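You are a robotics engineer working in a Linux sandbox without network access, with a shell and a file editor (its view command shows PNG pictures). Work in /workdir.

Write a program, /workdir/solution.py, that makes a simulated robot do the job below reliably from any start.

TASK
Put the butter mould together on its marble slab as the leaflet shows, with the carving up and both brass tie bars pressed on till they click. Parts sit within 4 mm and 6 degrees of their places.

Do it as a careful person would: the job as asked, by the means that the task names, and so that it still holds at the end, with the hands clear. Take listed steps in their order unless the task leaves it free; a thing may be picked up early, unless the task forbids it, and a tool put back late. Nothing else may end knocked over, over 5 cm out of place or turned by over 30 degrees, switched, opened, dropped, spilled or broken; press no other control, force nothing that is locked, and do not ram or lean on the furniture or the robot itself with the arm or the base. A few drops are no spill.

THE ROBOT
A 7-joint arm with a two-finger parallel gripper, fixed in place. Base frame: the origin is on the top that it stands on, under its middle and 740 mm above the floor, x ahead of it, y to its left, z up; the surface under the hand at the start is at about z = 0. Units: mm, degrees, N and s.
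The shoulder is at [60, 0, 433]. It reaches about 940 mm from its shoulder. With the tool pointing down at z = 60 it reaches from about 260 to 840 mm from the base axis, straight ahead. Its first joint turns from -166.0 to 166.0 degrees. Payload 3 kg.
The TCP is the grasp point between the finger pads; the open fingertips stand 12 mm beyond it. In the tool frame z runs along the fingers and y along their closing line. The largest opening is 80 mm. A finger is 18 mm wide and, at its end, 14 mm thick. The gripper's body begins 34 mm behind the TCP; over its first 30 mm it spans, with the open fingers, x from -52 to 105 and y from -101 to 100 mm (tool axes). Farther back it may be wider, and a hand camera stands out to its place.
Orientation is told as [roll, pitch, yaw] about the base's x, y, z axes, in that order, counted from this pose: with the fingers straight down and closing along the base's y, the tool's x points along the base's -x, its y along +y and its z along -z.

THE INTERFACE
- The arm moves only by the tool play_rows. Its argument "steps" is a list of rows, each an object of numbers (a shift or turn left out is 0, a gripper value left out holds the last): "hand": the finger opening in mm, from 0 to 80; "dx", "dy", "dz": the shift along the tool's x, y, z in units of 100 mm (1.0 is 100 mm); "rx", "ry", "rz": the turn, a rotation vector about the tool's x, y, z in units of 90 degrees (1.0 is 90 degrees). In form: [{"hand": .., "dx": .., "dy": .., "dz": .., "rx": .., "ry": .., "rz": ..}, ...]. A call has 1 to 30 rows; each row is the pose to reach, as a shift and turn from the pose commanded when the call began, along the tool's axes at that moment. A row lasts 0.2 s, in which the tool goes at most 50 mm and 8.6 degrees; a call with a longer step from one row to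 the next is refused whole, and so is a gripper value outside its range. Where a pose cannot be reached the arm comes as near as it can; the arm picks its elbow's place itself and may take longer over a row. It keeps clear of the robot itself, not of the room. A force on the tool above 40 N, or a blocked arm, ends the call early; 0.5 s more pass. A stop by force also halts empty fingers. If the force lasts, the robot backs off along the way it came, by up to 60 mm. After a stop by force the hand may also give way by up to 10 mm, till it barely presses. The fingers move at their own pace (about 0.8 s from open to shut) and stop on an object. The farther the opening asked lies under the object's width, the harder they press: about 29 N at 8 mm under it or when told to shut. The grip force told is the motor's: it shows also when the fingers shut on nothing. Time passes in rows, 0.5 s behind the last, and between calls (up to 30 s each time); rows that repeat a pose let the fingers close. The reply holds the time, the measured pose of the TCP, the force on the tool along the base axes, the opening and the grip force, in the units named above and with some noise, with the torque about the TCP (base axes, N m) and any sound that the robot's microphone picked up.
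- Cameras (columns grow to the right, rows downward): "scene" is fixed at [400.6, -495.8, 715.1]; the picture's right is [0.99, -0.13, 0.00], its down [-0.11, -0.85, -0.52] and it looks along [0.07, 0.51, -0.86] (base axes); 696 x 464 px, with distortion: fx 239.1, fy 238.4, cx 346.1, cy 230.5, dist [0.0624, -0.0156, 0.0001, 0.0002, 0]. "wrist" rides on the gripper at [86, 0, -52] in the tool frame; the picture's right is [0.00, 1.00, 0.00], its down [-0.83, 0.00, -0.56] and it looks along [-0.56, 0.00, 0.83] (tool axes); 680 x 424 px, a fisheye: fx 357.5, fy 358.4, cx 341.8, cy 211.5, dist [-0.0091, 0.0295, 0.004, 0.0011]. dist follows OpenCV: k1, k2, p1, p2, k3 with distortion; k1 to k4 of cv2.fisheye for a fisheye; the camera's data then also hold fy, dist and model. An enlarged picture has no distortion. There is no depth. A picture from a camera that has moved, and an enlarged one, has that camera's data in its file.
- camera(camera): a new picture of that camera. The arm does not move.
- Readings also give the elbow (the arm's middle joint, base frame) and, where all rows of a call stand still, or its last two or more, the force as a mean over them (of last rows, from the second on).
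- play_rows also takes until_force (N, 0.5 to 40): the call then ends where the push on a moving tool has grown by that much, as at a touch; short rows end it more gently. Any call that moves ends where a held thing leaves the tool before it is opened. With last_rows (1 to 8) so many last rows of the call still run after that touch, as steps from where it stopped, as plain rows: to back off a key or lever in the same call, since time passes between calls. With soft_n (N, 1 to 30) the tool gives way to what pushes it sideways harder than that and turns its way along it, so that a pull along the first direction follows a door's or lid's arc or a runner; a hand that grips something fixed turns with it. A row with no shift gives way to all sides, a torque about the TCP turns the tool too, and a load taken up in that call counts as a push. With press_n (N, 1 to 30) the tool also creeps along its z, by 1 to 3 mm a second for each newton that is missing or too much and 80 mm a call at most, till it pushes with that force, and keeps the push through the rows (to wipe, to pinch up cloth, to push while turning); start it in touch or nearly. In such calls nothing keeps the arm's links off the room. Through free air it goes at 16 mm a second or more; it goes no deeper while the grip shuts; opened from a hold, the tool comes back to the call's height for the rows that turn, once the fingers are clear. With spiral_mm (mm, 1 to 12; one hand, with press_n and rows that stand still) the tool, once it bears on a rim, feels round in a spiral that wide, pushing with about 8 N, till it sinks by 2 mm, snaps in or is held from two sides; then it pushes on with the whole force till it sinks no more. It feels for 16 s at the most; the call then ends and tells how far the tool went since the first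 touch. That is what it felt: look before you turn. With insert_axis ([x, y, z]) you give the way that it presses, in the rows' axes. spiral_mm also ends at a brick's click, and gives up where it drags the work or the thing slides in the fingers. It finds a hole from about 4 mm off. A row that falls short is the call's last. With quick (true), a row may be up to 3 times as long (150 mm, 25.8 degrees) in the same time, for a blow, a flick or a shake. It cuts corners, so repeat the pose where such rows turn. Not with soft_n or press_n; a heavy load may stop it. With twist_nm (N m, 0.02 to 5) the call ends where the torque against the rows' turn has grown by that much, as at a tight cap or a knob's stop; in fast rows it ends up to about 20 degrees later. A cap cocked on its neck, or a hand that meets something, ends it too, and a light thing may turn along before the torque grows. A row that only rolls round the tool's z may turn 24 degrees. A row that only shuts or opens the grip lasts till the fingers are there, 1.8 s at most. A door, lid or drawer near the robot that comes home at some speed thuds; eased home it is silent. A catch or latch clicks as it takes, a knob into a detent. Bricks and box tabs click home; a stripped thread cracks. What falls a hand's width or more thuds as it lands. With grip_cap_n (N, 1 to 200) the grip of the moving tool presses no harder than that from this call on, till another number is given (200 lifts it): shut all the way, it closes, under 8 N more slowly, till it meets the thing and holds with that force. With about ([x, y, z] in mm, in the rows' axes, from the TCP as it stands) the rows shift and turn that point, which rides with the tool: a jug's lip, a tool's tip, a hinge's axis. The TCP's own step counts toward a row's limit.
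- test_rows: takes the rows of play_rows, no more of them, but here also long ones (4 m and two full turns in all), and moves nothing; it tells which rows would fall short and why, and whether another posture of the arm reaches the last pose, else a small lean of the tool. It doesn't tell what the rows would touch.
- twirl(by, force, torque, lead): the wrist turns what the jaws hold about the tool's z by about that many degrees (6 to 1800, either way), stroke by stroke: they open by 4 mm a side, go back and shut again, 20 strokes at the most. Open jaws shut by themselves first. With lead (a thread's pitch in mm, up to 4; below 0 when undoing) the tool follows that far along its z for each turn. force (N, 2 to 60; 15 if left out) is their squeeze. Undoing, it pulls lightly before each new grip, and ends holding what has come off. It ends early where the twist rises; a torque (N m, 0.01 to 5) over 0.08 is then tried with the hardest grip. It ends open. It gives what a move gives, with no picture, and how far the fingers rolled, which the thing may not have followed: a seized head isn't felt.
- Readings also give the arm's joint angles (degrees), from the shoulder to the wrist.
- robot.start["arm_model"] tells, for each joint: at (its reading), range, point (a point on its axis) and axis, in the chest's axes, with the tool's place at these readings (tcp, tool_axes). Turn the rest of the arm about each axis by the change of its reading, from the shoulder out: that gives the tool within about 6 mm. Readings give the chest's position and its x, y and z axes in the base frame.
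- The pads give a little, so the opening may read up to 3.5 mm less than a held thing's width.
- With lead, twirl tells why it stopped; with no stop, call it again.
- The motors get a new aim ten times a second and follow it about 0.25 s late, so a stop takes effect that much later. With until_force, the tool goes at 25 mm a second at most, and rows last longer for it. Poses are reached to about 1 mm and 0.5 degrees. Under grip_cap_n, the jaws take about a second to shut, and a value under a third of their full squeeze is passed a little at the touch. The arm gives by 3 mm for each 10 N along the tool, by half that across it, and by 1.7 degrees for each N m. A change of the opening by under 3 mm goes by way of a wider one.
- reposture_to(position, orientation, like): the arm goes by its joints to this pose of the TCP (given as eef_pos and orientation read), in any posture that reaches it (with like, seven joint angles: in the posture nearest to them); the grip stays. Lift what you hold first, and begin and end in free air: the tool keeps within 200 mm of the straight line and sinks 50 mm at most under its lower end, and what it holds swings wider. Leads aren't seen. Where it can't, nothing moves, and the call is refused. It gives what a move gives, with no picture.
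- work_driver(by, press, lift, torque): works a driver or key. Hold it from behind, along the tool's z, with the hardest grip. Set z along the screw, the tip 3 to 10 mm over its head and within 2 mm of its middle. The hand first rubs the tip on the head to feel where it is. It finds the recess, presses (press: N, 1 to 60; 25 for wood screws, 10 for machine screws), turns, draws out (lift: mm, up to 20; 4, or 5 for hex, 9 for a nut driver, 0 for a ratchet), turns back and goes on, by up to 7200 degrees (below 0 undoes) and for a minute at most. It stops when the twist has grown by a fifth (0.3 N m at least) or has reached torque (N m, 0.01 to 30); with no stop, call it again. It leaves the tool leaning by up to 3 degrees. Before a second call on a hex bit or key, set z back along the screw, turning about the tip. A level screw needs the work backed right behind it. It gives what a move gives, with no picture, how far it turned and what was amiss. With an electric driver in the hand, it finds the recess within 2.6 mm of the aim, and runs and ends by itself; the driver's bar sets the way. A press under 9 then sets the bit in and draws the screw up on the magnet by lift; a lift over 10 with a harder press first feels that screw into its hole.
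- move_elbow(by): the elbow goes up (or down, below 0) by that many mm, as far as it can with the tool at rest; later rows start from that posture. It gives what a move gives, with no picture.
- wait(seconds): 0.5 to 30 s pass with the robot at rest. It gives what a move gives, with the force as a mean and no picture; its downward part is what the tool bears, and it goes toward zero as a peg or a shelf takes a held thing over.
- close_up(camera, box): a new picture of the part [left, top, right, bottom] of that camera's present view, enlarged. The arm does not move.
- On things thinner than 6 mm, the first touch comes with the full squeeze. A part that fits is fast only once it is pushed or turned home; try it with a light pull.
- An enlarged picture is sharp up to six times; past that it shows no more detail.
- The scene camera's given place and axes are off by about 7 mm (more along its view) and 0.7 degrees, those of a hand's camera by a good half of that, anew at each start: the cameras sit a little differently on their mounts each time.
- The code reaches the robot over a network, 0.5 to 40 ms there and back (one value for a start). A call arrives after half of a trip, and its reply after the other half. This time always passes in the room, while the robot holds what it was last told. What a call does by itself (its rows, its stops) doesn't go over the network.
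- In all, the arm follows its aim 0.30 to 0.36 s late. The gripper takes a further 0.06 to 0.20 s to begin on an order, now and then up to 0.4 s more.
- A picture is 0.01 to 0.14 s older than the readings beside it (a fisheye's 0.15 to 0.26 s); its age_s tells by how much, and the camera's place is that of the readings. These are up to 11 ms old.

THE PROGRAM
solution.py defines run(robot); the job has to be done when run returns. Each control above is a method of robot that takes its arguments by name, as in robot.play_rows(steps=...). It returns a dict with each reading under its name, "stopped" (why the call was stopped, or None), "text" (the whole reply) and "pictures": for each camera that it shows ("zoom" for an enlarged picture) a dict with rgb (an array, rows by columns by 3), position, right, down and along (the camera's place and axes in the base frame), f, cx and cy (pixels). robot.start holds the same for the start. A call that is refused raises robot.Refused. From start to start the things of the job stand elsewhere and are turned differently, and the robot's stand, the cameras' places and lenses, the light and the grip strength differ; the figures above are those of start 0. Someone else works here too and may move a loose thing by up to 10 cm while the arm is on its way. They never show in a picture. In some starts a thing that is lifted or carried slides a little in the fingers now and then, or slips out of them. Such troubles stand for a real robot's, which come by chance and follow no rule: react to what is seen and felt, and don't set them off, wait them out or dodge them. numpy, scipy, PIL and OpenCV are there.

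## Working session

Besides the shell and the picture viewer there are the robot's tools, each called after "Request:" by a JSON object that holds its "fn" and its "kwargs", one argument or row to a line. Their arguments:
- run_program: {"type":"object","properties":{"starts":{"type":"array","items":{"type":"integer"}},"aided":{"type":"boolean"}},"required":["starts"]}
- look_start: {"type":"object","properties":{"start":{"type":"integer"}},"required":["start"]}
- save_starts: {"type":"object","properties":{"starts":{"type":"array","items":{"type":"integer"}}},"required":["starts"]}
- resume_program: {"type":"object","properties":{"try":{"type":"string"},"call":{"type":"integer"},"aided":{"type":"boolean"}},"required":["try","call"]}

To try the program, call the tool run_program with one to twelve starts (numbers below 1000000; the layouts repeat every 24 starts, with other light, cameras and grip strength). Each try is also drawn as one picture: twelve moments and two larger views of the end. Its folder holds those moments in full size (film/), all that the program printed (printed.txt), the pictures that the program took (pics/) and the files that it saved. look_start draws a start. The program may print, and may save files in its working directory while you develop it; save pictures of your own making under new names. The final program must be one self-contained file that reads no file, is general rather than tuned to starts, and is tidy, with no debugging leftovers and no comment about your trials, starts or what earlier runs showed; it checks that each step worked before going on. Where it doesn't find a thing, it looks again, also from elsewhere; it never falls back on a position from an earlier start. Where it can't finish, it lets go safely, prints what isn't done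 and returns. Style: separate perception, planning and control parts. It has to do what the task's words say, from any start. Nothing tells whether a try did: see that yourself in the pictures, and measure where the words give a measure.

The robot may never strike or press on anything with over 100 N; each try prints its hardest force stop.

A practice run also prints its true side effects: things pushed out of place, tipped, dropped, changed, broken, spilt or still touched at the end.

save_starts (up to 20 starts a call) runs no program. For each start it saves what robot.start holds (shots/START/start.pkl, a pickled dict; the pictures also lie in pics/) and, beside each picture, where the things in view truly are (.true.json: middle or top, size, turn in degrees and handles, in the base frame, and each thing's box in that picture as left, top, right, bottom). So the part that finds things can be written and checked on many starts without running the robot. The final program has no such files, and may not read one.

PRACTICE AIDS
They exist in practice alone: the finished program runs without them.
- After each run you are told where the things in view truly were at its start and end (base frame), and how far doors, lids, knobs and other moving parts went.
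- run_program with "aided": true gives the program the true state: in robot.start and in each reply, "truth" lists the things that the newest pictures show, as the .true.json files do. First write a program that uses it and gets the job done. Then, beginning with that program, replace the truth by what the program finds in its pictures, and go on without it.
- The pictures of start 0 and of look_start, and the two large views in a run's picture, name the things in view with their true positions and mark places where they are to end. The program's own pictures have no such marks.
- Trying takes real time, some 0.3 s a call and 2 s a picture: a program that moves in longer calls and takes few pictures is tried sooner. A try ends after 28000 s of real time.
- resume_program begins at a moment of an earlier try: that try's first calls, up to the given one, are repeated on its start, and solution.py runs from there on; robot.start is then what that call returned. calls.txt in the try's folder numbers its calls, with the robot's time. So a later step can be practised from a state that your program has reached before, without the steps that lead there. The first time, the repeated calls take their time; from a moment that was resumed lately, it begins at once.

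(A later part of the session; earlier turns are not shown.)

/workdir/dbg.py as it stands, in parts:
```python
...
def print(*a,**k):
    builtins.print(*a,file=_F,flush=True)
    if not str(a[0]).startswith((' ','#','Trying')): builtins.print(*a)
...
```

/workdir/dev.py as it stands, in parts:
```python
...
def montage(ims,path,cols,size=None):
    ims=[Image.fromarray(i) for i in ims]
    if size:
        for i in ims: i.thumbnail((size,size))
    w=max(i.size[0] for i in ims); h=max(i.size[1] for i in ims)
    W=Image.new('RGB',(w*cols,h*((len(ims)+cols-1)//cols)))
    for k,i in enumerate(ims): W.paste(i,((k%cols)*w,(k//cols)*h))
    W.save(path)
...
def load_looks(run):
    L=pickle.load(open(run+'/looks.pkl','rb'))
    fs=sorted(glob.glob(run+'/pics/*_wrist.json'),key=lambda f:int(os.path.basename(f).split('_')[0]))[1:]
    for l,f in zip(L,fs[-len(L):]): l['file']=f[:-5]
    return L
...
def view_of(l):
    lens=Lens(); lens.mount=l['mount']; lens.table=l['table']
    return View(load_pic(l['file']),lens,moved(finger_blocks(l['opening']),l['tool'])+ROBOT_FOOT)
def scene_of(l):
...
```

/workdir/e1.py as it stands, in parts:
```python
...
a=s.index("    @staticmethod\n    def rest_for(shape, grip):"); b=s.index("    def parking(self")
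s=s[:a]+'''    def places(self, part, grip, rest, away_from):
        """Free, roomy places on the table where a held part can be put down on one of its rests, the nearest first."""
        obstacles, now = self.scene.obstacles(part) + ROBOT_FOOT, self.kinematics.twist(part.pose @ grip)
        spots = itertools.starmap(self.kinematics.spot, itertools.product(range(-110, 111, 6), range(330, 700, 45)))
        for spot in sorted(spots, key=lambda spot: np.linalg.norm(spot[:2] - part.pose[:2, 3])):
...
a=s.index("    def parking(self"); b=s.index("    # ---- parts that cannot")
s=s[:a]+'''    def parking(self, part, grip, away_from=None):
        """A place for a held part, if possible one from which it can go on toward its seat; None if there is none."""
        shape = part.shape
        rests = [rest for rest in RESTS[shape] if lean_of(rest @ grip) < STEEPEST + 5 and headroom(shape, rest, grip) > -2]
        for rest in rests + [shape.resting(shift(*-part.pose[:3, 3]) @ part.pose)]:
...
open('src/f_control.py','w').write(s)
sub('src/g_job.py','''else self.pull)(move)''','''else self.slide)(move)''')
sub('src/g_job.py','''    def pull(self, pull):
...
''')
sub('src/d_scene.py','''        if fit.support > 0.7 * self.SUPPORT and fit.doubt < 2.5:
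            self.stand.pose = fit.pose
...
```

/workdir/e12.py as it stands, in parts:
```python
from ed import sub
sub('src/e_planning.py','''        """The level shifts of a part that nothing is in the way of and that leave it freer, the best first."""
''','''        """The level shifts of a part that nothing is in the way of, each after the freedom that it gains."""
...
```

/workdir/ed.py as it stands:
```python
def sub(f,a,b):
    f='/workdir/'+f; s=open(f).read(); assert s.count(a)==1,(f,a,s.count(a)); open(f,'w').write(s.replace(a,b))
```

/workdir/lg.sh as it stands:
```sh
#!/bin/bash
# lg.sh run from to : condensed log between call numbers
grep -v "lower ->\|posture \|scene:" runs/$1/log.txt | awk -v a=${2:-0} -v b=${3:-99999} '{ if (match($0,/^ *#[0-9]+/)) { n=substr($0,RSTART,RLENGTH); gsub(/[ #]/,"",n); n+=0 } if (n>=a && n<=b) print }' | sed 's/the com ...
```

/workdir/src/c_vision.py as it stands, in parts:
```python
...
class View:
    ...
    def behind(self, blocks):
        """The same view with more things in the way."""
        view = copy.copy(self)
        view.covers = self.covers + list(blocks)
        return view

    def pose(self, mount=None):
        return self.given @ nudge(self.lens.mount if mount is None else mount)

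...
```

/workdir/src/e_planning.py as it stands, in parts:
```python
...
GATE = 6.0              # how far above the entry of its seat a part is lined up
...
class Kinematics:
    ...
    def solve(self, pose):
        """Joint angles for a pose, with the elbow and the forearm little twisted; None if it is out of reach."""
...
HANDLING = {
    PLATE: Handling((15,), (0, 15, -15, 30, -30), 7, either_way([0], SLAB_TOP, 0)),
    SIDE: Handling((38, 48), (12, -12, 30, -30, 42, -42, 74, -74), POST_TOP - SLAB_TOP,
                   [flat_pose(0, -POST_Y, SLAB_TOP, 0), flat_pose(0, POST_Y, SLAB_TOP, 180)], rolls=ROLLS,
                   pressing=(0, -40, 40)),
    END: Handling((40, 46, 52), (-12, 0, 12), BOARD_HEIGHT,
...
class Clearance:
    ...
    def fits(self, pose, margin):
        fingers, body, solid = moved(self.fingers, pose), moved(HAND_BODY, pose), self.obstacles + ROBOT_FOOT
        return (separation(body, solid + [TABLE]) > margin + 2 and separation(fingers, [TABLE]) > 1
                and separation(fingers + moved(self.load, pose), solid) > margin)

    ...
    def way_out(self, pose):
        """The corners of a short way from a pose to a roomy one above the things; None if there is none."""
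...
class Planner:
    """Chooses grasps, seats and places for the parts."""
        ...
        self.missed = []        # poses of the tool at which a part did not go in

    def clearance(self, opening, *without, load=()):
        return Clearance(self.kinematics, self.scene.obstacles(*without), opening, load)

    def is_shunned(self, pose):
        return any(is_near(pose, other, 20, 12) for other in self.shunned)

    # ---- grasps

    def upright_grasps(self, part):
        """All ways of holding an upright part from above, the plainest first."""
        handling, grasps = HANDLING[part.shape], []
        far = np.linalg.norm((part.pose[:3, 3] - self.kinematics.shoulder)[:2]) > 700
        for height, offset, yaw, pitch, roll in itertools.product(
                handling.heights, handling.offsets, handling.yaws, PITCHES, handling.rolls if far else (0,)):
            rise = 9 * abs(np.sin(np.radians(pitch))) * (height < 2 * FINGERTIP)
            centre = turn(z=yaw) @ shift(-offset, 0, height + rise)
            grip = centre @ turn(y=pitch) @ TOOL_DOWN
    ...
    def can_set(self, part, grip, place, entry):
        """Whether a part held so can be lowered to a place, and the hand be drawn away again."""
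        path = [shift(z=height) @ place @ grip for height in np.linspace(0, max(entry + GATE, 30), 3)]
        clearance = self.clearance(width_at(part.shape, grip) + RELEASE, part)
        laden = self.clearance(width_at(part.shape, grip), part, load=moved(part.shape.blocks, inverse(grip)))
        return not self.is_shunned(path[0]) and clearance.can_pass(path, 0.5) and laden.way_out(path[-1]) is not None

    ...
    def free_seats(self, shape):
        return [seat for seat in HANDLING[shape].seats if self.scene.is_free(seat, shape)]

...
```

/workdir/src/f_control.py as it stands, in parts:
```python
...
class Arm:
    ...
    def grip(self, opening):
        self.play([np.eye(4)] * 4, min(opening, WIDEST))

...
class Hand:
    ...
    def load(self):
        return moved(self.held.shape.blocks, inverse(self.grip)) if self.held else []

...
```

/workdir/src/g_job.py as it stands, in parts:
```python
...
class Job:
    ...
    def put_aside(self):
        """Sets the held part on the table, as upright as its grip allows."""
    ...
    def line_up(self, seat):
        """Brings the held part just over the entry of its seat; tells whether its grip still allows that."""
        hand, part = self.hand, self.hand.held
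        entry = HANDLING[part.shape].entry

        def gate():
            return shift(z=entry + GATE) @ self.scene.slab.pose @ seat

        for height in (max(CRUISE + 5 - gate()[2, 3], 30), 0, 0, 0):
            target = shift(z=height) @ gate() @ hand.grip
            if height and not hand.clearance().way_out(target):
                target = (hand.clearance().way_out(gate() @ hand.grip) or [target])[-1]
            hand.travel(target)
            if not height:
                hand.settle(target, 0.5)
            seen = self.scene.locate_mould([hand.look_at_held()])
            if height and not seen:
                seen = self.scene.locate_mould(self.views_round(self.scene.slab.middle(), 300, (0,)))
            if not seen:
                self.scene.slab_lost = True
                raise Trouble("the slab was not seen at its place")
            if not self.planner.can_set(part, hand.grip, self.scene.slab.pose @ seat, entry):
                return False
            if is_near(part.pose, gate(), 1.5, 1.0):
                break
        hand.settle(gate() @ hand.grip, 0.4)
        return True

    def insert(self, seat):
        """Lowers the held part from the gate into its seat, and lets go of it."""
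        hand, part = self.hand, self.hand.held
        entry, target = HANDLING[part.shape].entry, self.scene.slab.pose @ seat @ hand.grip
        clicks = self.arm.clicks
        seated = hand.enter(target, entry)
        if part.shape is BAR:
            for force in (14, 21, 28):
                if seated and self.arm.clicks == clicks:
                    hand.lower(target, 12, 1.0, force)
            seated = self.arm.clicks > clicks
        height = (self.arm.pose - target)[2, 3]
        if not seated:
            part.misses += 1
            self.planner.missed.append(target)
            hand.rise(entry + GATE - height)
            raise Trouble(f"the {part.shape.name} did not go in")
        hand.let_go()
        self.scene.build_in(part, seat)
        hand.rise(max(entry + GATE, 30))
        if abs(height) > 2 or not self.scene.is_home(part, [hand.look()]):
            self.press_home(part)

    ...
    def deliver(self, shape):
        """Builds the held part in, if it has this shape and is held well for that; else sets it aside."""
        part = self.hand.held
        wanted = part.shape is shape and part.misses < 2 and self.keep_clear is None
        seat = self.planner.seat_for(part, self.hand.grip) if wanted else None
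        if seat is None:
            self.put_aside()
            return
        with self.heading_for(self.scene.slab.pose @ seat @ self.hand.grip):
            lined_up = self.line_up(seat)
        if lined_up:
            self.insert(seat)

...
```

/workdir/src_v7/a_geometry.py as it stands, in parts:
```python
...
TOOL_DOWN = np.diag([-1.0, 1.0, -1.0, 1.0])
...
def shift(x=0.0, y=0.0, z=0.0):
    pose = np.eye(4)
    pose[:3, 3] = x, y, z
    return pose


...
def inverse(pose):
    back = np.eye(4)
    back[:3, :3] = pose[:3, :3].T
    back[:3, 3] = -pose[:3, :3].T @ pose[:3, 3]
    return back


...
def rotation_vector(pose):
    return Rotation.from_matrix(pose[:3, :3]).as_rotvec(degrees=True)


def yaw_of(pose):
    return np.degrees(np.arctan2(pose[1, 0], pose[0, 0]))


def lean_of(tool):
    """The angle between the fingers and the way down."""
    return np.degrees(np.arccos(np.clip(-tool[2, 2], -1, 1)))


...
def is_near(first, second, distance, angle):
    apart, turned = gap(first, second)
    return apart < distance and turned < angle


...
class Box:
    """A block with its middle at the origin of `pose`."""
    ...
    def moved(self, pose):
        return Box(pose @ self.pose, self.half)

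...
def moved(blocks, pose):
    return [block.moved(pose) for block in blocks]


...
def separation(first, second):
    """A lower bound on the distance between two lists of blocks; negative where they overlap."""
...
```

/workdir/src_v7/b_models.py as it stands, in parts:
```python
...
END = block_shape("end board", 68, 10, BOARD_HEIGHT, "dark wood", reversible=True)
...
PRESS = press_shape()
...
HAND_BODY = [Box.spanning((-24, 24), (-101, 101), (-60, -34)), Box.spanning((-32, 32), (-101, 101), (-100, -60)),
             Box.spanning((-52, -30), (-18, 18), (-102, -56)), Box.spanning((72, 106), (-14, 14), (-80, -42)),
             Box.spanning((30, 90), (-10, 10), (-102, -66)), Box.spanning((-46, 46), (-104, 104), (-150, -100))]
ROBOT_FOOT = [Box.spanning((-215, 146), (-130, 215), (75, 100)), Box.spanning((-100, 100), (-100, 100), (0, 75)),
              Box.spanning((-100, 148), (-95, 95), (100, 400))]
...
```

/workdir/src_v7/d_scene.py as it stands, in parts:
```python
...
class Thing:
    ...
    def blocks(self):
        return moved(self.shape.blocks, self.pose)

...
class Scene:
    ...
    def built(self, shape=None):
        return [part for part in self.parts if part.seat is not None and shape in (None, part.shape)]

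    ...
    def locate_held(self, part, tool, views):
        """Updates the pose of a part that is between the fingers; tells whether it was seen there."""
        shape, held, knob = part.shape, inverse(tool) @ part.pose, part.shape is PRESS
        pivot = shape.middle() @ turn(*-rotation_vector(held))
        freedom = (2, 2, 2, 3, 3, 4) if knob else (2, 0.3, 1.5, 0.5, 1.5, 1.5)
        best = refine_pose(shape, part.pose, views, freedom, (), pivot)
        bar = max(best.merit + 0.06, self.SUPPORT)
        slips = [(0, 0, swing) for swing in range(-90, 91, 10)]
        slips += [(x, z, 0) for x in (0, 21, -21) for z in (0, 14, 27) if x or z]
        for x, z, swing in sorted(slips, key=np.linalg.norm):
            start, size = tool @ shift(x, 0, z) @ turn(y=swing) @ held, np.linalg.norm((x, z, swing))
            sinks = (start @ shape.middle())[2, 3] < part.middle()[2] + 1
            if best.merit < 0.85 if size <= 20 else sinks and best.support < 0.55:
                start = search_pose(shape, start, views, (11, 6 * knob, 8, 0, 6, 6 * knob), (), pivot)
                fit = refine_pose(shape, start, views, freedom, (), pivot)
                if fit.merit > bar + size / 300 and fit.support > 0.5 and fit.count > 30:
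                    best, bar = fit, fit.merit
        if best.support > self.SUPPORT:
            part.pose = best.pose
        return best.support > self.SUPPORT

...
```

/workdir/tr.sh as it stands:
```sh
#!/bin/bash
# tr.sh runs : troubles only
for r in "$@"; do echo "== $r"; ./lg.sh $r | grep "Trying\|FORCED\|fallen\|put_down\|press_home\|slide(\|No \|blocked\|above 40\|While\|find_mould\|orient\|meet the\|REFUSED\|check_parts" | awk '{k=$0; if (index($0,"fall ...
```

View /workdir/v/a.png

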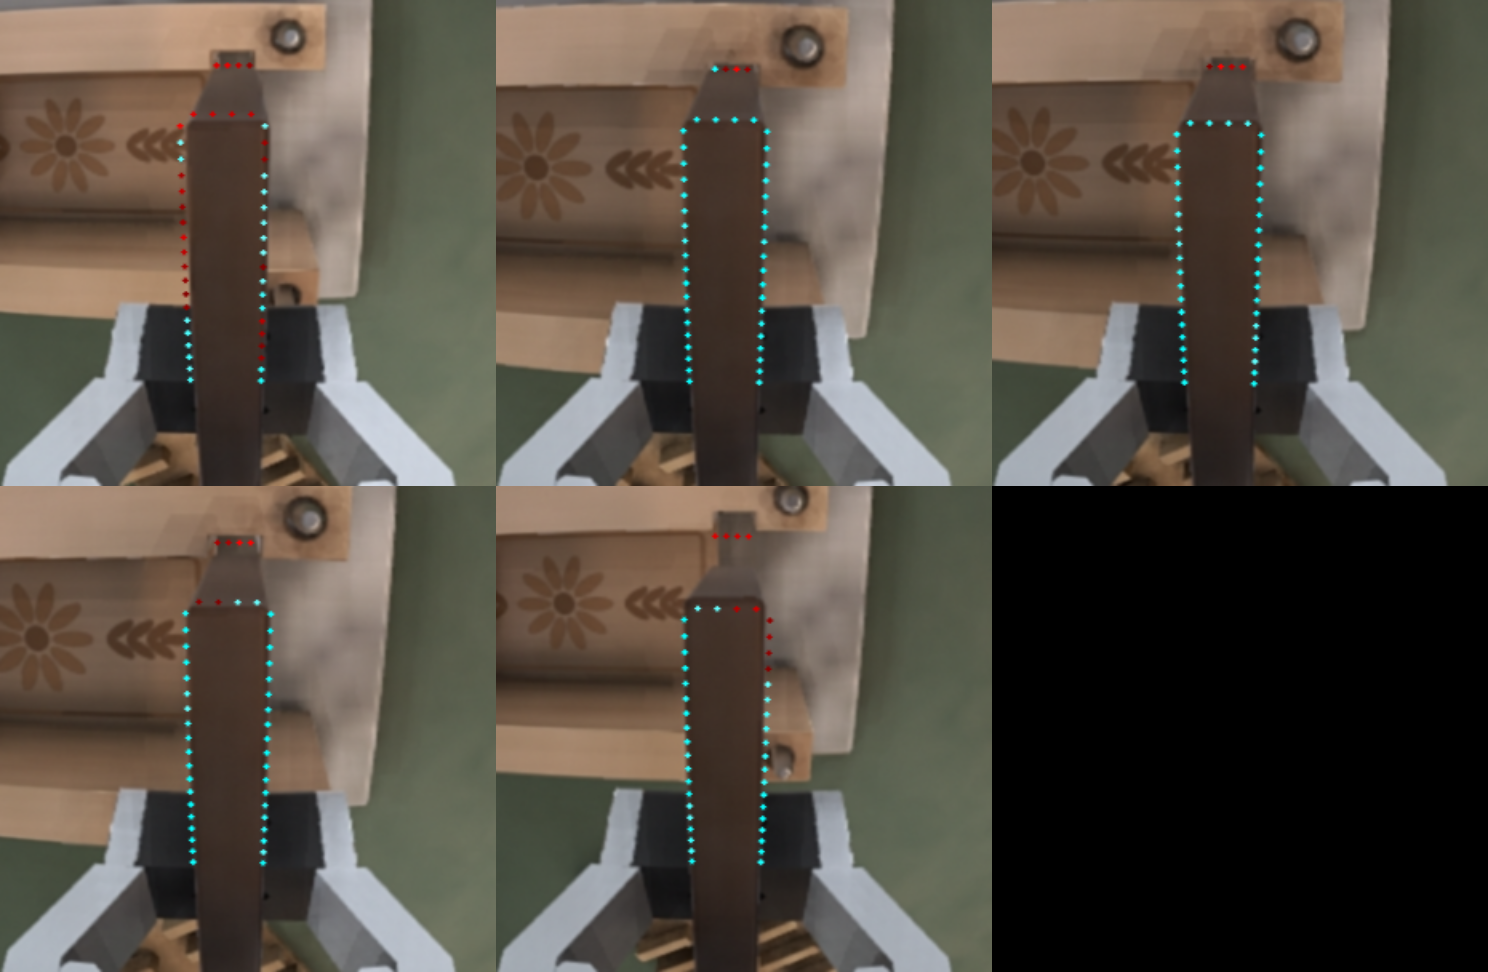

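```bash
cd /workdir; cat > t32.py <<'E'
from dev import *
run='runs/052_start284'
L=load_looks(run)
st=pickle.load(open('shots/20/start.pkl','rb')); K=Kinematics(st)
ims=[]
for l in L:
    if 222<=l['n']<=262:
        sc,h=scene_of(l); v=view_of(l)
        print(l['n'],l['by'][-2:],l['tool'][:3,3],rotation_vector(l['tool']@TOOL_DOWN))
        ims.append(v.rgb.astype(np.uint8))
montage(ims[:6],'v/a.png',3)
for i,l in enumerate(L):
    if 568<=l['n']<=580:
        sc,h=scene_of(l); P=Planner(K,sc); grip=l['grip']
        for seat in P.free_seats(END):
            place=sc.slab.pose@seat
            path=[shift(z=z)@place@grip for z in np.linspace(0,58,3)]
            c=P.clearance(20,h); laden=P.clearance(10,h,load=moved(END.blocks,inverse(grip)))
            print(l['n'],yaw_of(seat),grip[:3,3],[c.fits(p,.5) for p in path],[None if K.solve(p) is None else K.solve(p).round() for p in path],[round(separation(moved(HAND_BODY,p),ROBOT_FOOT),1) for p in path],laden.way_out(path[-1]) is not None)
E
python3 t32.py; grep -n "" runs/052_start284/log.txt | sed -n '/#228 /,/#245 /p' | cut -c1-260; sed -n 95,165p src/a_geometry.py
```

```text
222 ['line_up', 'look_at_held'] [304.1  -4.6 128.7] [ 23.23  -9.64 131.61]
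236 ['line_up', 'look_at_held'] [304.7  -5.4 159.9] [ 22.71 -10.71 132.32]
240 ['look_round', 'look_at_held'] [306.4  -5.5 155.3] [ 27.33 -11.82 131.85]
250 ['look_at', 'look_from'] [374.6  80.5 253. ] [-10.26  11.76 -64.1 ]
253 ['look_at', 'look_from'] [343.9  18.3 261.4] [-0.42 15.2   3.86]
257 ['look_at', 'look_from'] [381.2 -36.3 251.3] [ 9.78 12.85 71.61]
261 ['look_at', 'look_from'] [323.4  93.2 307.3] [ -6.06  14.7  -26.88]
573 90.0 [12.24  0.   40.3 ] [np.True_, np.True_, np.True_] [array([  22.,   34.,  -12.,  173.,  -15.,  -27., -203.]), array([  41.,   30.,  -36.,  173.,  -45.,  -24., -178.]), None] [np.float64(32.0), np.float64(32.0), np.float64(32.0)] False
573 -90.00000000000001 [12.24  0.   40.3 ] [np.True_, np.True_, np.True_] [array([ 16.,  32.,  -0., 171.,   0., -22., -33.]), array([  4.,  24.,  17., 173.,  24., -17., -51.]), array([ -2.,  16.,  30., 173.,  49., -11., -70.])] [np.float64(48.2), np.float64(48.2), np.float64(48.2)] True
61:#228 t370 insert(P([ 0. 39. 24.] 180))
62:     lower -> -2.8 [0.8 0.1]
63:     lower -> 51.2 [-15.8   0.7]
64:#230 t376 feel_in()
65:   #231 play_rows pos [305.1, -7.7, 107.0] op 18.1: the tool went since the first touch: [-0.5, -0.2, -6.0] | stopped in row 3: it sank and bears again, or is held from two sides; the commanded pose is now the measured one
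66:     lower -> 35.2 [-11.3   1. ]
67:Trying again: the side board did not go in
68:#233 t382 line_up(P([ 0. 39. 24.] 180))
69:     side board -> True [  4.6  -0.2 -13.2  -0.3  -5.   -0.7] sup 0.56 n70 d1.5
70:     mould -> True [-2.7 -3.1 -0.2] z-2.2 sup 0.52 n476 d0.3
71:Trying again: the hand was held up on its way
72:#238 t388 look_round()
73:     side board -> True [  7.5   0.1  -7.    0.  -10.5   0.7] nofit 0.18/1.7 0.31/1.6
74:   #243 play_rows pos [348.1, -3.5, 184.2] op 0.0: stopped in row 4: the held thing left the tool; the commanded pose is now the measured one
75:Trying again: the side board slipped out of the fingers
76:#245 t395 search(side board, [335.7  18.3  20. ])

def unit(vectors):
    vectors = np.asarray(vectors, float)
    return vectors / np.maximum(np.linalg.norm(vectors, axis=-1, keepdims=True), 1e-9)


@dataclass
class Box:
    """A block with its middle at the origin of `pose`."""
    pose: np.ndarray
    half: np.ndarray

    @staticmethod
    def spanning(xs, ys, zs):
        low, high = np.array([sorted(xs), sorted(ys), sorted(zs)], float).T
        return Box(shift(*(low + high) / 2), (high - low) / 2)

    def moved(self, pose):
        return Box(pose @ self.pose, self.half)

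    def corners(self):
        return transform(self.pose, np.array(list(itertools.product((-1, 1), repeat=3))) * self.half)

    def distance(self, points):
        """Signed distance of the points from the surface."""
        beyond = np.abs(transform(inverse(self.pose), points)) - self.half
        return np.linalg.norm(np.maximum(beyond, 0), axis=-1) + np.minimum(beyond.max(axis=-1), 0)

    def entry(self, eye, points, margin=0.0):
        """At what share of its length each line from `eye` through a point enters the block, grown by `margin`."""
        back = inverse(self.pose)
        origin = transform(back, eye)
        ray = transform(back, points) - origin
        ray[np.abs(ray) < 1e-9] = 1e-9
        first, second = (-self.half - margin - origin) / ray, (self.half + margin - origin) / ray
        enter = np.maximum.reduce(np.moveaxis(np.minimum(first, second), -1, 0).copy())
        leave = np.minimum.reduce(np.moveaxis(np.maximum(first, second), -1, 0).copy())
        return np.where((enter < leave) & (leave > 0), enter, np.inf)

    def hides(self, eye, points, margin):
        return self.entry(eye, points, margin) < 1


def moved(blocks, pose):
    return [block.moved(pose) for block in blocks]


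def corners_of(blocks):
    return np.concatenate([block.corners() for block in blocks])


def lowest(blocks):
    return min(block.pose[2, 3] - np.abs(block.pose[2, :3]) @ block.half for block in blocks)


def separation(first, second):
    """A lower bound on the distance between two lists of blocks; negative where they overlap."""
    if not first or not second:
        return np.inf
    poses = [np.array([block.pose for block in blocks]) for blocks in (first, second)]
    halves = [np.array([block.half for block in blocks]) for blocks in (first, second)]
    own, other = np.broadcast_arrays(poses[0][:, None, :3, :3].swapaxes(-1, -2),
                                     poses[1][None, :, :3, :3].swapaxes(-1, -2))
    crossed = np.cross(own[:, :, :, None], other[:, :, None]).reshape(len(first), len(second), 9, 3)
    axes = np.concatenate([own, other, crossed], axis=2)
    length = np.linalg.norm(axes, axis=-1)
    offset = poses[1][None, :, None, :3, 3] - poses[0][:, None, None, :3, 3]
    apart = np.abs((axes * offset).sum(axis=-1))
    apart -= (np.abs(axes @ own.swapaxes(-1, -2)) * halves[0][:, None, None]).sum(axis=-1)
    apart -= (np.abs(axes @ other.swapaxes(-1, -2)) * halves[1][None, :, None]).sum(axis=-1)
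    return np.where(length > 1e-3, apart / np.maximum(length, 1e-3), -np.inf).max(axis=-1).min()
```

View /workdir/v/a.png

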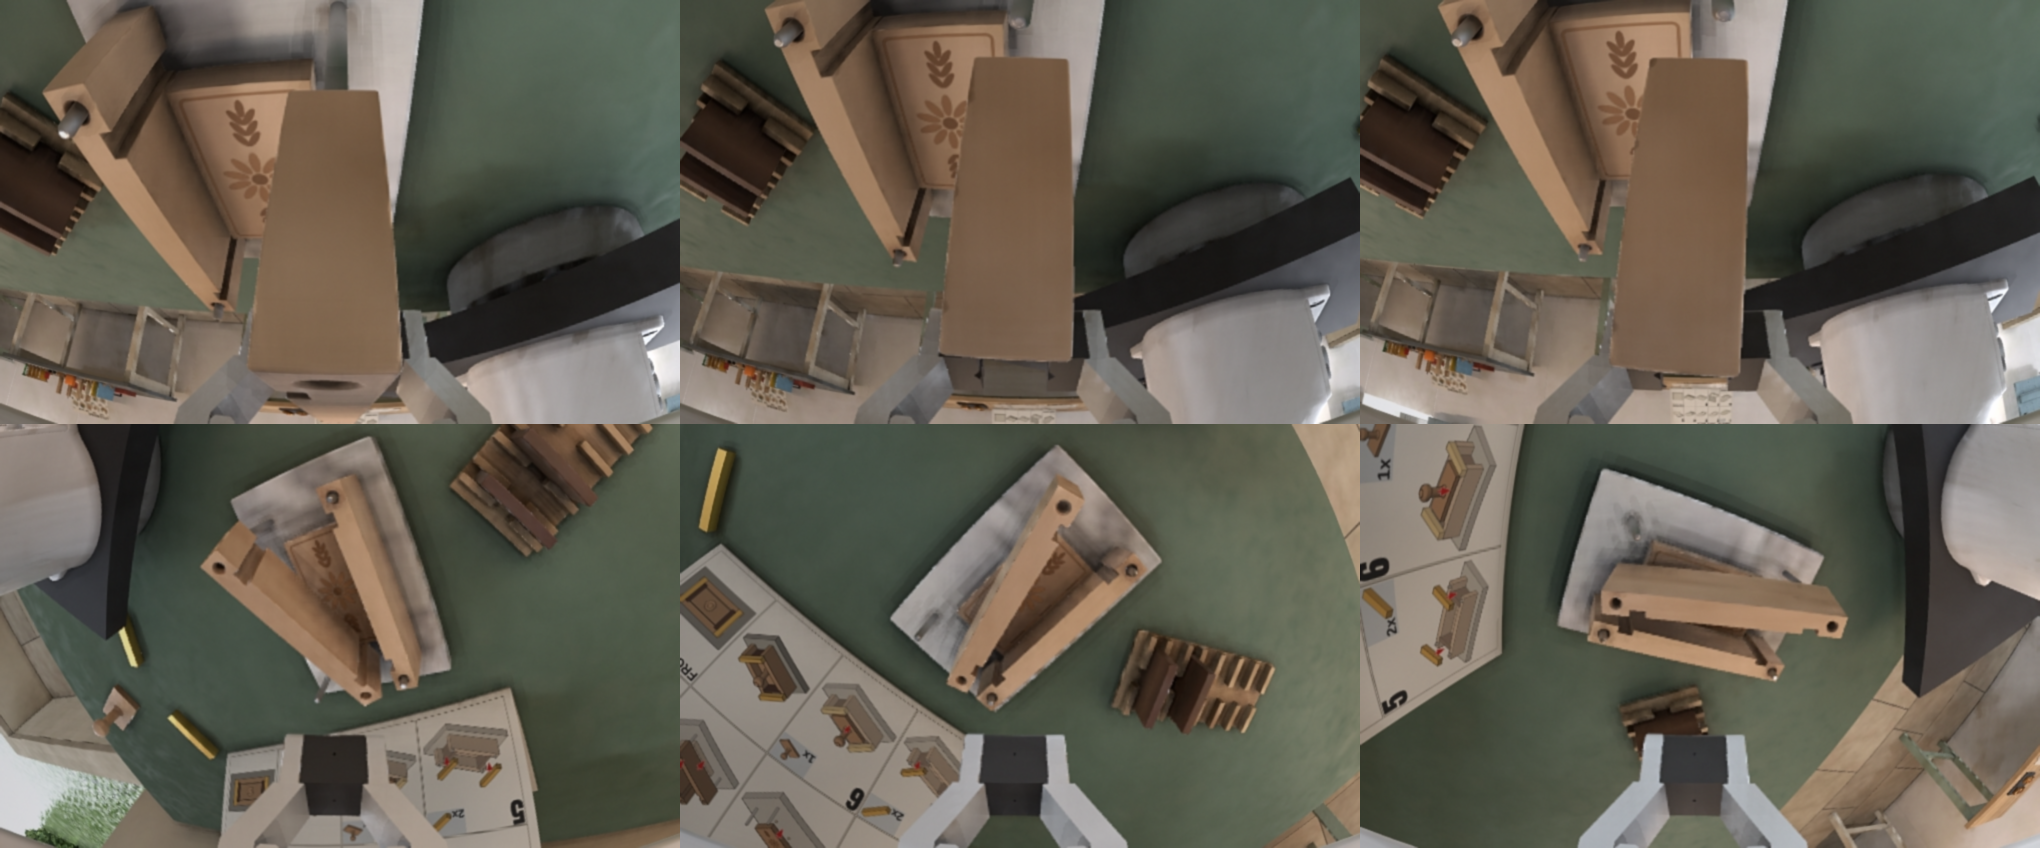

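```bash
cd /workdir; sed -n 95,290p src/c_vision.py
```

```text
class EdgeProbe:
    """How strongly a picture changes along a line across each visible edge point of a part."""

    STEP = 0.5

    def __init__(self, view, shape, pose, reach, blocks=()):
        self.view = view
        eye = transform(inverse(pose), view.eye())
        lines = [self._edges(shape, eye, view.focal[0]), self._rods(shape, eye)]
        lines += [self._knob(*shape.knob, eye)] if shape.knob else []
        points, along, across, outline = (np.concatenate(part) for part in zip(*lines))
        keep = view.sees(transform(pose, points), blocks)
        self.points, self.outline = points[keep], outline[keep]
        self.count = len(self.points)
        if not self.count:
            return

        self.pixels = view.project(transform(pose, self.points))
        tangent = unit(view.project(transform(pose, self.points + along[keep])) - self.pixels)
        outward = view.project(transform(pose, self.points + across[keep])) - self.pixels
        self.normals = tangent[:, ::-1] * (-1, 1)
        self.scale = (self.normals * outward).sum(axis=1)
        self.normals *= np.sign(self.scale)[:, None]
        self.scale = np.abs(self.scale)
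        self._measure(shape.material, tangent, reach)

    @staticmethod
    def _edges(shape, eye, focal):
        """The edges that face the eye: points, directions, outward directions, and which are on the outline."""
        points, along, face, other = np.moveaxis(shape.edges, 1, 0)
        sight = unit(eye - points)
        facing = np.stack([(face * sight).sum(axis=1), (other * sight).sum(axis=1)])
        outline, drawn = facing.min(axis=0) <= 0, (face == other).all(axis=1)
        across = unit(np.cross(along, sight))
        across *= np.sign((across * (face + other)).sum(axis=1, keepdims=True) + 1e-9)
        keep = (facing.max(axis=0) > 0) & (np.abs((along * sight).sum(axis=1)) < 0.95)
        keep &= ~((facing > 1 / shape.size[2]) & (facing < 0.06)).any(axis=0)
        keep &= ~drawn | (focal * facing[0] > 2.2 * np.linalg.norm(eye - points, axis=1))
        for block in shape.blocks:
            keep &= ~block.hides(eye, points, -0.2)
        rounded = shape.rounding * (np.where(outline[:, None], across, unit(face + other)) - face - other)
        return (points + rounded * ~drawn[:, None])[keep], along[keep], across[keep], outline[keep]

    @staticmethod
    def _rods(shape, eye):
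        """The same for both flanks of the rods."""
        rods = shape.rods[np.abs(unit(eye - shape.rods[:, :3])[:, 2]) < 0.97]
        across = unit(np.cross(UP, eye - rods[:, :3]))
        rods, across = np.r_[rods, rods], np.r_[across, -across]
        return rods[:, :3] + rods[:, 3:] * across, np.tile(UP, (len(rods), 1)), across, np.ones(len(rods), bool)

    @staticmethod
    def _knob(height, radius, half_height, eye):
        """The same for the outline of a knob."""
        radii = np.array([radius, radius, half_height])
        sight = (eye - height * UP) / radii
        first = unit(np.cross(sight, (0.6, 0.8, 0)))
        angles = np.linspace(0, 2 * np.pi, 48, endpoint=False)[:, None]
        ring = np.cos(angles) * first + np.sin(angles) * np.cross(unit(sight), first)
        rim = sight / (sight @ sight) + np.sqrt(1 - 1 / (sight @ sight)) * ring
        return height * UP + rim * radii, unit(np.cross(sight, ring) * radii), unit(rim / radii), np.ones(48, bool)

    def _measure(self, material, tangent, reach):
        """Edge strength (0 to 1) over the offsets, in pixels; the part's colour must lie just inside."""
        self.half = int(np.ceil((reach * self.scale.max() + 4) / self.STEP))
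        self.offsets = np.arange(-self.half, self.half + 1) * self.STEP
        line = self.pixels[:, None] + self.offsets[:, None] * self.normals[:, None]
        colours = np.mean([self.view.colours(line + k * (self.scale[:, None] * tangent)[:, None])
                           for k in np.linspace(-0.8, 0.8, 5)], axis=0)
        change = ndimage.gaussian_filter1d(colours, 1.5, axis=1, order=1) / self.STEP
        grey = change.mean(axis=2, keepdims=True)
        self.change = np.linalg.norm(grey + 2.5 * (change - grey), axis=2) / np.sqrt(3)
        contrast = self.change / (20 + np.median(colours.mean(axis=2), axis=1, keepdims=True))
        like = likeness(material, colours, self.view.lens)
        self.strength = contrast ** 2 / (contrast ** 2 + 0.02 ** 2) * (0.25 + 0.75 * np.roll(like, 5, axis=1))
        self.bounding = 1 - 0.4 * self.outline[:, None] * np.roll(like, -5, axis=1)
        self.strength *= self.view.contains(line)
        self.peaks = (self.change >= np.roll(self.change, 1, axis=1)) & (self.change > np.roll(self.change, -1, axis=1))
        self.peaks[:, :2] = self.peaks[:, -2:] = False

    def displacement(self, pose, mount=None):
        """How far, in pixels, each edge point lies along its line when the part has this pose."""
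        return ((self.view.project(transform(pose, self.points), mount) - self.pixels) * self.normals).sum(axis=1)

    def votes(self, trials, slope, weights, slack):
        """For each trial step of the pose, the weighted sum of the edge strengths near where it puts the points."""
        width = int(2 * slack * np.median(self.scale) / self.STEP) | 1
        ridge = ndimage.maximum_filter1d(self.strength * self.peaks * self.bounding, width, axis=1)
        ridge = ndimage.uniform_filter1d(ridge, width, axis=1) * weights[:, None]
        return sum(line.take(np.rint(trials @ rate / self.STEP).astype(int) + self.half, mode="clip")
                   for line, rate in zip(ridge, slope))

    def match(self, displacement, tolerance):
        """The offset and the strength of the best edge near each displacement."""
        spread = np.maximum(tolerance * self.scale, 1.0)[:, None]
        merit = self.peaks * self.strength * np.sqrt(self.change)
        merit = merit * np.exp(-0.5 * ((self.offsets - displacement[:, None]) / spread) ** 2)
        rows, best = np.arange(self.count), np.clip(merit.argmax(axis=1), 1, 2 * self.half - 1)
        before, here, after = (self.change[rows, best + k] for k in (-1, 0, 1))
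        fraction = np.clip(0.5 * (before - after) / np.minimum(before - 2 * here + after, -1e-6), -1, 1)
        found = self.offsets[best] + fraction * self.STEP
        near = np.clip(1 - ((found - displacement) / (2 * spread[:, 0])) ** 2, 0, 1) ** 2
        return found, self.strength[rows, best] * self.peaks[rows, best] * near


def slopes(function, size):
    """The value of a function at zero and its derivatives there."""
    value = function(np.zeros(size))
    return value, np.stack([(function(0.01 * step) - value) / 0.01 for step in np.eye(size)], axis=-1)


@dataclass
class Fit:
    pose: np.ndarray
    support: float = 0.0        # share of the visible edge points that found an edge in the pictures
    count: int = 0              # visible edge points
    doubt: float = np.inf       # how far the part's corners could be off, given the edges that were found
    merit: float = 0.0          # like `support`, but with the rare edges counting more


def make_probes(views, shape, pose, reach, blocks):
    members, probes = [(shape, np.eye(4))] + shape.members, []
    for index, (member, seat) in enumerate(members):
        others = [block for other, place in members[:index] + members[index + 1:]
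                  for block in moved(other.blocks, pose @ place)]
        for view in views:
            probes.append(EdgeProbe(view, member, pose @ seat, reach, list(blocks) + others))
            probes[-1].points = transform(seat, probes[-1].points)
    return [probe for probe in probes if probe.count]


def levers(shape):
    """How far a part's ends move for one unit of each of three shifts and three turns."""
    return np.r_[1, 1, 1, np.full(3, np.radians(shape.size[0] / 2))]


def rarity(rates):
    """Weights that let the few edge points at a part's ends hold their own against the many along its sides."""
    spread = sum(rate.T @ rate for rate in rates) + 4 * np.eye(rates[0].shape[1])
    return [np.einsum("ni,ij,nj->n", rate, np.linalg.inv(spread), rate) for rate in rates]


def search_pose(shape, pose, views, ranges, blocks=(), pivot=np.eye(4)):
    """The pose, within `ranges` (three shifts and three turns about `pivot`), whose edges get the most votes."""
    ranges = np.array(ranges, float)
    travel = ranges * levers(shape)
    probes = make_probes(views, shape, pose, np.linalg.norm(travel[:3]) + travel[3:].max(), blocks)
    if not probes:
        return pose
    step = max(0.8, (np.prod(2 * travel[travel > 0]) / 6000) ** (1 / np.count_nonzero(travel)))
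    axes = [np.linspace(-r, r, 2 * int(np.ceil(t / step)) + 1) for r, t in zip(ranges, travel)]
    trials = np.stack(np.meshgrid(*axes), axis=-1).reshape(-1, 6).astype(np.float32)
    rates = [slopes(lambda twist: probe.displacement(nudged(pose, twist, pivot)), 6)[1] for probe in probes]
    weights = rarity([(rate / np.outer(probe.scale, levers(shape)))[:, travel > 0]
                      for probe, rate in zip(probes, rates)])
    votes = sum(probe.votes(trials, np.float32(rate), weight, 0.6 * step)
                for probe, rate, weight in zip(probes, rates, weights))
    votes = votes * (1 - 0.03 * np.linalg.norm(trials / np.maximum(ranges, 1e-6), axis=1))
    return nudged(pose, trials[votes.argmax()], pivot)


def refine_pose(shape, pose, views, freedom, blocks=(), pivot=np.eye(4)):
    """Pulls the model's edges onto the pictures' edges; `freedom` is the expected error of each coordinate."""
    probes = make_probes(views, shape, pose, 4.0, blocks)
    if not probes:
        return Fit(pose)
    stiffness = np.diag(1 / np.maximum(np.array(freedom, float), 1e-3) ** 2)
    total = np.zeros(6)
    for tolerance in (1.5, 1.0, 0.7, 0.5, 0.4, 0.4):
        normal, pull, weights, rates = stiffness.copy(), -stiffness @ total, [], []
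        for probe in probes:
            value, slope = slopes(lambda twist: probe.displacement(nudged(pose, twist, pivot)), 6)
            found, weight = probe.match(value, tolerance)
            weights.append(weight)
            rates.append(slope[:, :3] / probe.scale[:, None])
            weight = weight * np.where(probe.outline, 1.0, 0.5) / (1.0 + (0.7 * probe.scale) ** 2)
            normal += slope.T @ (slope * weight[:, None])
            pull += slope.T @ (weight * (found - value))
        twist = np.linalg.solve(normal, pull)
        pose, total = nudged(pose, twist, pivot), total + twist
    doubt = np.sqrt(np.diag(np.linalg.inv(normal))) * levers(shape)
    weights = np.concatenate(weights)
    merit = np.average(weights, weights=np.concatenate(rarity(rates)))
    return Fit(pose, weights.mean(), len(weights), doubt.max(), merit)


def fit_lying(shape, pose, views, reach, blocks=()):
    """Locates a thing whose height and tilt are known."""
    swing = min(20.0, 0.7 * np.degrees(reach / (shape.size[0] / 2)))
    level = shape.middle() @ turn(*-rotation_vector(pose))
    pose = search_pose(shape, pose, views, (reach, reach, 0, 0, 0, swing), blocks, level)
    return refine_pose(shape, pose, views, (10, 10, 0, 0, 0, 10), blocks, level)
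```

```bash
cd /workdir; cp -r src src_v8; python3 - <<'E'
from ed import sub
sub('src/d_scene.py','''        """Updates the pose of a part that is between the fingers; tells whether it was seen there."""
        shape, held, knob = part.shape, inverse(tool) @ part.pose, part.shape is PRESS
''','''        """Updates the pose of a part that is between the fingers; tells whether it was seen there.

        Edges that lie close to the mould are left out, since the mould's own could be taken for them.
        """
        shape, held, knob = part.shape, inverse(tool) @ part.pose, part.shape is PRESS
        mould = [Box(block.pose, block.half + 8) for other in self.built() for block in other.blocks()]
        views = [view.behind(mould) for view in views]
''')
sub('src/g_job.py','''        entry = HANDLING[part.shape].entry

        def gate():
            return shift(z=entry + GATE) @ self.scene.slab.pose @ seat

        for height''','''        entry = HANDLING[part.shape].entry

        def gate():
            return shift(z=entry + GATE) @ self.scene.slab.pose @ seat

        planned = gate() @ hand.grip
        for height''')
sub('src/g_job.py','''            if not self.planner.can_set(part, hand.grip, self.scene.slab.pose @ seat, entry):
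                return False
''','''            if not (is_near(planned, gate() @ hand.grip, 3, 2)
                    or self.planner.can_set(part, hand.grip, self.scene.slab.pose @ seat, entry)):
                return False
''')
sub('src/g_job.py','''        if seat is None:
            self.put_aside()
            return
''','''        if seat is None:
            if wanted:
                self.planner.note_miss(self.hand.grip, self.planner.free_seats(shape))
            self.put_aside()
            return
''')
sub('src/g_job.py','''            self.planner.missed.append(target)
''','''            self.planner.note_miss(hand.grip, [seat])
''')
sub('src/e_planning.py','''    # ---- grasps

    def upright_grasps''','''    def note_miss(self, grip, seats):
        self.missed += [self.scene.slab.pose @ seat @ grip for seat in seats]

    # ---- grasps

    def upright_grasps''')
E
sed -n 30,94p src/c_vision.py; cat > t33.py <<'E'
from dev import *
from multiprocessing import Pool
def one(run):
    out=[]
    try: L=load_looks(run)
    except Exception: return out
    chain=[]
    def flush():
        if len(chain)<1: return
        res=[]
        for new in (0,1):
            grip=chain[0]['grip']
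            for l in chain+[chain[-1]]*(3-len(chain)):
                sc,h=scene_of(l); v=view_of(l)
                if not new: sc.parts=[h]
                h.pose=l['tool']@inverse(grip); sc.locate_held(h,l['tool'],[v]); grip=inverse(h.pose)@l['tool']
                if l is chain[0] and len(res)==2*new:
                    d=chain[0]['grip']@inverse(grip); res.append(np.r_[d[0,3],d[2,3],rotation_vector(d)[1]])
            d=chain[0]['grip']@inverse(grip); res.append(np.r_[d[0,3],d[2,3],rotation_vector(d)[1]])
        out.append((run,chain[0]['n'],len(chain),np.array(res),round(lean_of(chain[0]['grip']))))
        chain.clear()
    for l in L:
        sc,h=scene_of(l)
        if 'file' in l and h is not None and h.shape is END and 'line_up' in l['by'] and 'look_at_held' in l['by'] and h.pose[2,3]<88: chain.append(l)
        else: flush()
    return out
if __name__=='__main__':
    runs=[r for p in sys.argv[1:] for r in sorted(glob.glob('runs/'+p)) if os.path.exists(r+'/looks.pkl') and glob.glob(r+'/pics/*')]
    with Pool(2) as p: R=sum(p.map(one,runs,1),[])
    A=np.array([r[3] for r in R]); print(len(runs),len(R)); print('rms\n',np.sqrt((A**2).mean(0))); print('median\n',np.median(np.abs(A),0))
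    for r in R:
        if np.abs(r[3]).max()>1.5: print(r[0],r[1],r[2],r[4],*r[3].round(1))
E
time python3 t33.py '05[012]_*' '04[5-9]_*'
```

```text
        self.focal = np.array([picture["f"], picture.get("fy", picture["f"])], float)
        self.centre = np.array([picture["cx"], picture["cy"]], float)
        self.fisheye = np.array(picture["dist"], float) if picture.get("model") == "fisheye" else None
        left, _, right = np.linalg.svd(np.column_stack([picture["right"], picture["down"], picture["along"]]))
        self.given = shift(*picture["position"])
        self.given[:3, :3] = left @ right

    def behind(self, blocks):
        """The same view with more things in the way."""
        view = copy.copy(self)
        view.covers = self.covers + list(blocks)
        return view

    def pose(self, mount=None):
        return self.given @ nudge(self.lens.mount if mount is None else mount)

    def eye(self):
        return self.pose()[:3, 3]

    def project(self, points, mount=None):
        local = transform(inverse(self.pose(mount)), points)
        depth = np.maximum(local[..., 2:], 1e-3)
        if self.fisheye is None:
            return self.centre + self.focal * local[..., :2] / depth
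        radius = np.maximum(np.linalg.norm(local[..., :2], axis=-1, keepdims=True), 1e-6)
        angle = np.arctan2(radius, depth)
        bent = angle * np.polyval(np.r_[self.fisheye[::-1], 1], angle * angle)
        return self.centre + self.focal * local[..., :2] * (bent / radius)

    def contains(self, pixels, border=2.0):
        return ((pixels >= border) & (pixels <= np.array([self.width, self.height]) - 1 - border)).all(axis=-1)

    def sees(self, points, blocks=(), margin=1.0):
        seen = self.contains(self.project(points))
        eye = self.eye()
        for block in itertools.chain(self.covers, blocks):
            seen &= ~block.hides(eye, points, margin)
        return seen

    def colours(self, pixels):
        """The colours at a two-dimensional array of pixel places."""
        return cv2.remap(self.rgb, pixels.astype(np.float32), None, cv2.INTER_LINEAR, borderMode=cv2.BORDER_REPLICATE)


def ramp(value, low, high):
    return np.clip((value - low) / (high - low), 0, 1)


def likeness(material, colours, lens):
    """How much (0 to 1) the colours look like a material, judged against the green of the table."""
    red, light, blue = np.moveaxis(np.log(colours + 4) - lens.table.astype(np.float32), -1, 0)
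    red, blue = red - light, blue - light
    glare = ramp(np.maximum(colours[..., 0], colours[..., 1]), 235, 250)
    if material == "table":
        return ramp(red, 0.11, 0.06) * ramp(blue, -0.2, -0.12) * (1 - glare)
    if material == "marble":
        return ramp(red, 0.04, 0.1) * ramp(red, 0.28, 0.22) * ramp(blue, 0.0, 0.06)
    if material == "paper":
        return ramp(red, 0.07, 0.11) * ramp(red, 0.28, 0.22) * ramp(blue, -0.08, -0.02) * ramp(light, -0.1, 0.2)
    if material == "brass":
        return ramp(red, 0.0, 0.1) * ramp(blue, -0.16, -0.26)
    if material == "dark wood":
        return ramp(red, 0.18, 0.26) * ramp(red + 2 * blue, 0.05, 0.35) * ramp(light, 0.25, -0.05)
    wood = np.maximum(ramp(red, 0.18, 0.26), glare * ramp(blue, 0.12, 0.05)) * ramp(blue, -0.3, -0.2)
    return wood * ramp(light, -0.1, 0.2) if material == "light wood" else wood
24 54
rms
 [[0.63 0.4  2.32]
 [1.15 0.79 3.27]
 [0.99 0.45 2.06]
 [1.25 0.55 2.1 ]]
median
 [[0.22 0.31 0.35]
 [0.24 0.51 0.55]
 [0.72 0.2  0.24]
 [1.04 0.35 0.53]]
runs/051_start254 228 1 0 [ 0.3 -0.4  0.4] [ 0.3 -0.6  0.6] [ 1.1 -0.1 -0.2] [ 1.5  0.2 -0.8]
runs/051_start254 358 1 0 [ 0.6 -0.8  0.1] [ 1.  -1.8  0.5] [ 1.4 -0.5 -0.5] [ 2.4 -0.9 -0.9]
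runs/051_start260 222 1 0 [ 0.1 -0.2 -0.1] [ 0.1 -0.2 -0.1] [-0.7 -0.4  0.2] [-1.5 -1.   0.5]
runs/051_start265 331 2 0 [-1.5 -0.4  0.3] [-1.7 -0.7  0.4] [-1.6 -0.5  0.4] [-1.9 -0.7  0.4]
runs/051_start265 419 2 0 [ 1.1 -0.5 -0.6] [ 1.5 -0.5 -0.5] [ 1.2 -0.5 -0.4] [ 1.7 -0.5 -0.5]
runs/051_start265 460 1 1 [  2.7  -0.8 -16.6] [  2.8  -0.6 -16.7] [  0.4   0.2 -14.6] [  0.2   0.3 -14.4]
runs/051_start265 516 1 0 [ 1.1 -0.1 -0.2] [ 1.9 -0.4 -0.5] [ 1.6 -0.2 -0.4] [ 2.2 -0.5 -0.6]
runs/051_start272 191 1 1 [-0.6 -0.1 -0.5] [-0.6 -0.3 -0.8] [-1.7  0.3  0.3] [-2.4  0.7  1. ]
runs/052_start284 380 3 20 [ 1.1 -0.1 -1. ] [ 4.5 -1.3 -4.5] [-0.1 -0.1  0. ] [-0.1  0.   0.2]
runs/052_start284 463 3 20 [ 1.5  0.  -1.5] [ 5.5  1.  -5.2] [-0.3  0.1 -0. ] [-0.4 -0.   0.2]
runs/052_start289 501 1 10 [ 0.2 -0.4 -0.3] [ 0.2 -0.4 -0.6] [-1.2 -0.5  0.6] [-2.  -1.   1.4]
runs/052_start289 548 1 14 [-0.2  0.2  0.1] [-0.2  0.1  0.1] [-1.  -0.2  0.6] [-1.8 -0.7  1.3]
runs/052_start313 340 1 10 [-0.2 -0.3 -0.1] [-0.3  2.3 15. ] [-4.1 -2.3  3.3] [-3.2 -1.7  2.7]
real	0m21.536s
user	0m41.619s
sys	0m0.356s
```

```bash
cd /workdir; ./tr.sh 052_start289 052_start324 052_start288 052_start292 052_start294 052_start300 052_start308 052_start312 052_start313 052_start318 052_start332; nproc
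```

```text
== 052_start289
Trying again: the butter press slipped out of the fingers
 fallen butter press -> [321. 37.8 5.9] att 0 up [ -0. -0. 100.] true None
#108 t211 put_down(P([ 320.1 -203.3 0. ] -30))
#114 t225 slide(Slide(carved plate at [215.1 37.5] by [ 83. -34.7]))
 orient ['0.081', '0.000'] up [ 0. 0. 100.]
 orient ['0.000', '0.298'] up [ -0. 0. 100.]
#310 t588 press_home(end board)
#340 t641 put_down(P([106. 326.7 0. ] 0))
 #487 REFUSED reposture_to it found no way there; nothing moved
Trying again: the arm finds no way
#616 t1063 put_down(P([479.8 -14.8 0. ] 30))
== 052_start324
 orient ['0.249', '0.000'] up [ -0. 0. 100.]
Trying again: the fingers missed the tie bar
 fallen tie bar -> [ 280.5 -307.7 8. ] att 2 up [ 0. -100. 0.] true None
#437 t692 press_home(tie bar)
== 052_start288
 orient ['0.353', '0.000'] up [ 0. 0. 100.]
 #165 REFUSED reposture_to it found no way there; nothing moved
#225 t341 put_down(P([234.9 279.8 0. ] 60))
 fallen end board -> [234.6 279.9 26. ] att 0 up [ -0. -0. 100.] true None
== 052_start292
 orient ['0.312', '0.000'] up [ 0. 0. 100.]
== 052_start294
 orient ['0.329', '0.000'] up [ 0. -0. 100.]
#141 t216 press_home(side board)
#233 t388 press_home(end board)
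#353 t571 press_home(tie bar)
== 052_start300
 orient ['0.208', '0.000'] up [ -0. 0. 100.]
#204 t330 press_home(end board)
== 052_start308
 orient ['0.290', '0.000'] up [ 0. 0. 100.]
#83 t136 put_down(P([ -19.8 -320.1 0. ] 30))
#164 t278 press_home(side board)
 #209 REFUSED reposture_to it found no way there; nothing moved
== 052_start312
 orient ['0.356', '0.000'] up [ 0. 0. 100.]
 #155 REFUSED reposture_to it found no way there; nothing moved
#247 t362 press_home(end board)
== 052_start313
 check_parts forgot butter press [320.3 37.9 5.9] true []
Trying again: the butter press is no longer at its place
 fallen butter press -> [408.5 6.7 5.9] att 0 up [ 0. -0. 100.] true None
#87 t157 slide(Slide(carved plate at [215.5 38.9] by [90. -0.6]))
 orient ['0.066', '0.000'] up [ 0. 0. 100.]
 #95 play_rows pos [210.5, 37.4, 31.2] op 0.0: stopped in row 5: the arm was blocked (arm near the robot's body); 
 orient ['0.300', '0.000'] up [ -0. -0. 100.]
Trying again: the carved plate slipped out of the fingers
 orient ['0.265', '0.000'] up [ 0. 0. 100.]
#311 t587 press_home(end board)
#408 t749 put_down(P([ 297.4 -229.1 0. ] 30))
#506 t906 press_home(tie bar)
== 052_start318
 orient ['0.322', '0.000'] up [ 0. -0. 100.]
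== 052_start332
 orient ['0.252', '0.000'] up [ -0. -0. 100.]
#84 t133 put_down(P([ -19.8 -320.1 0. ] 30))
2
```

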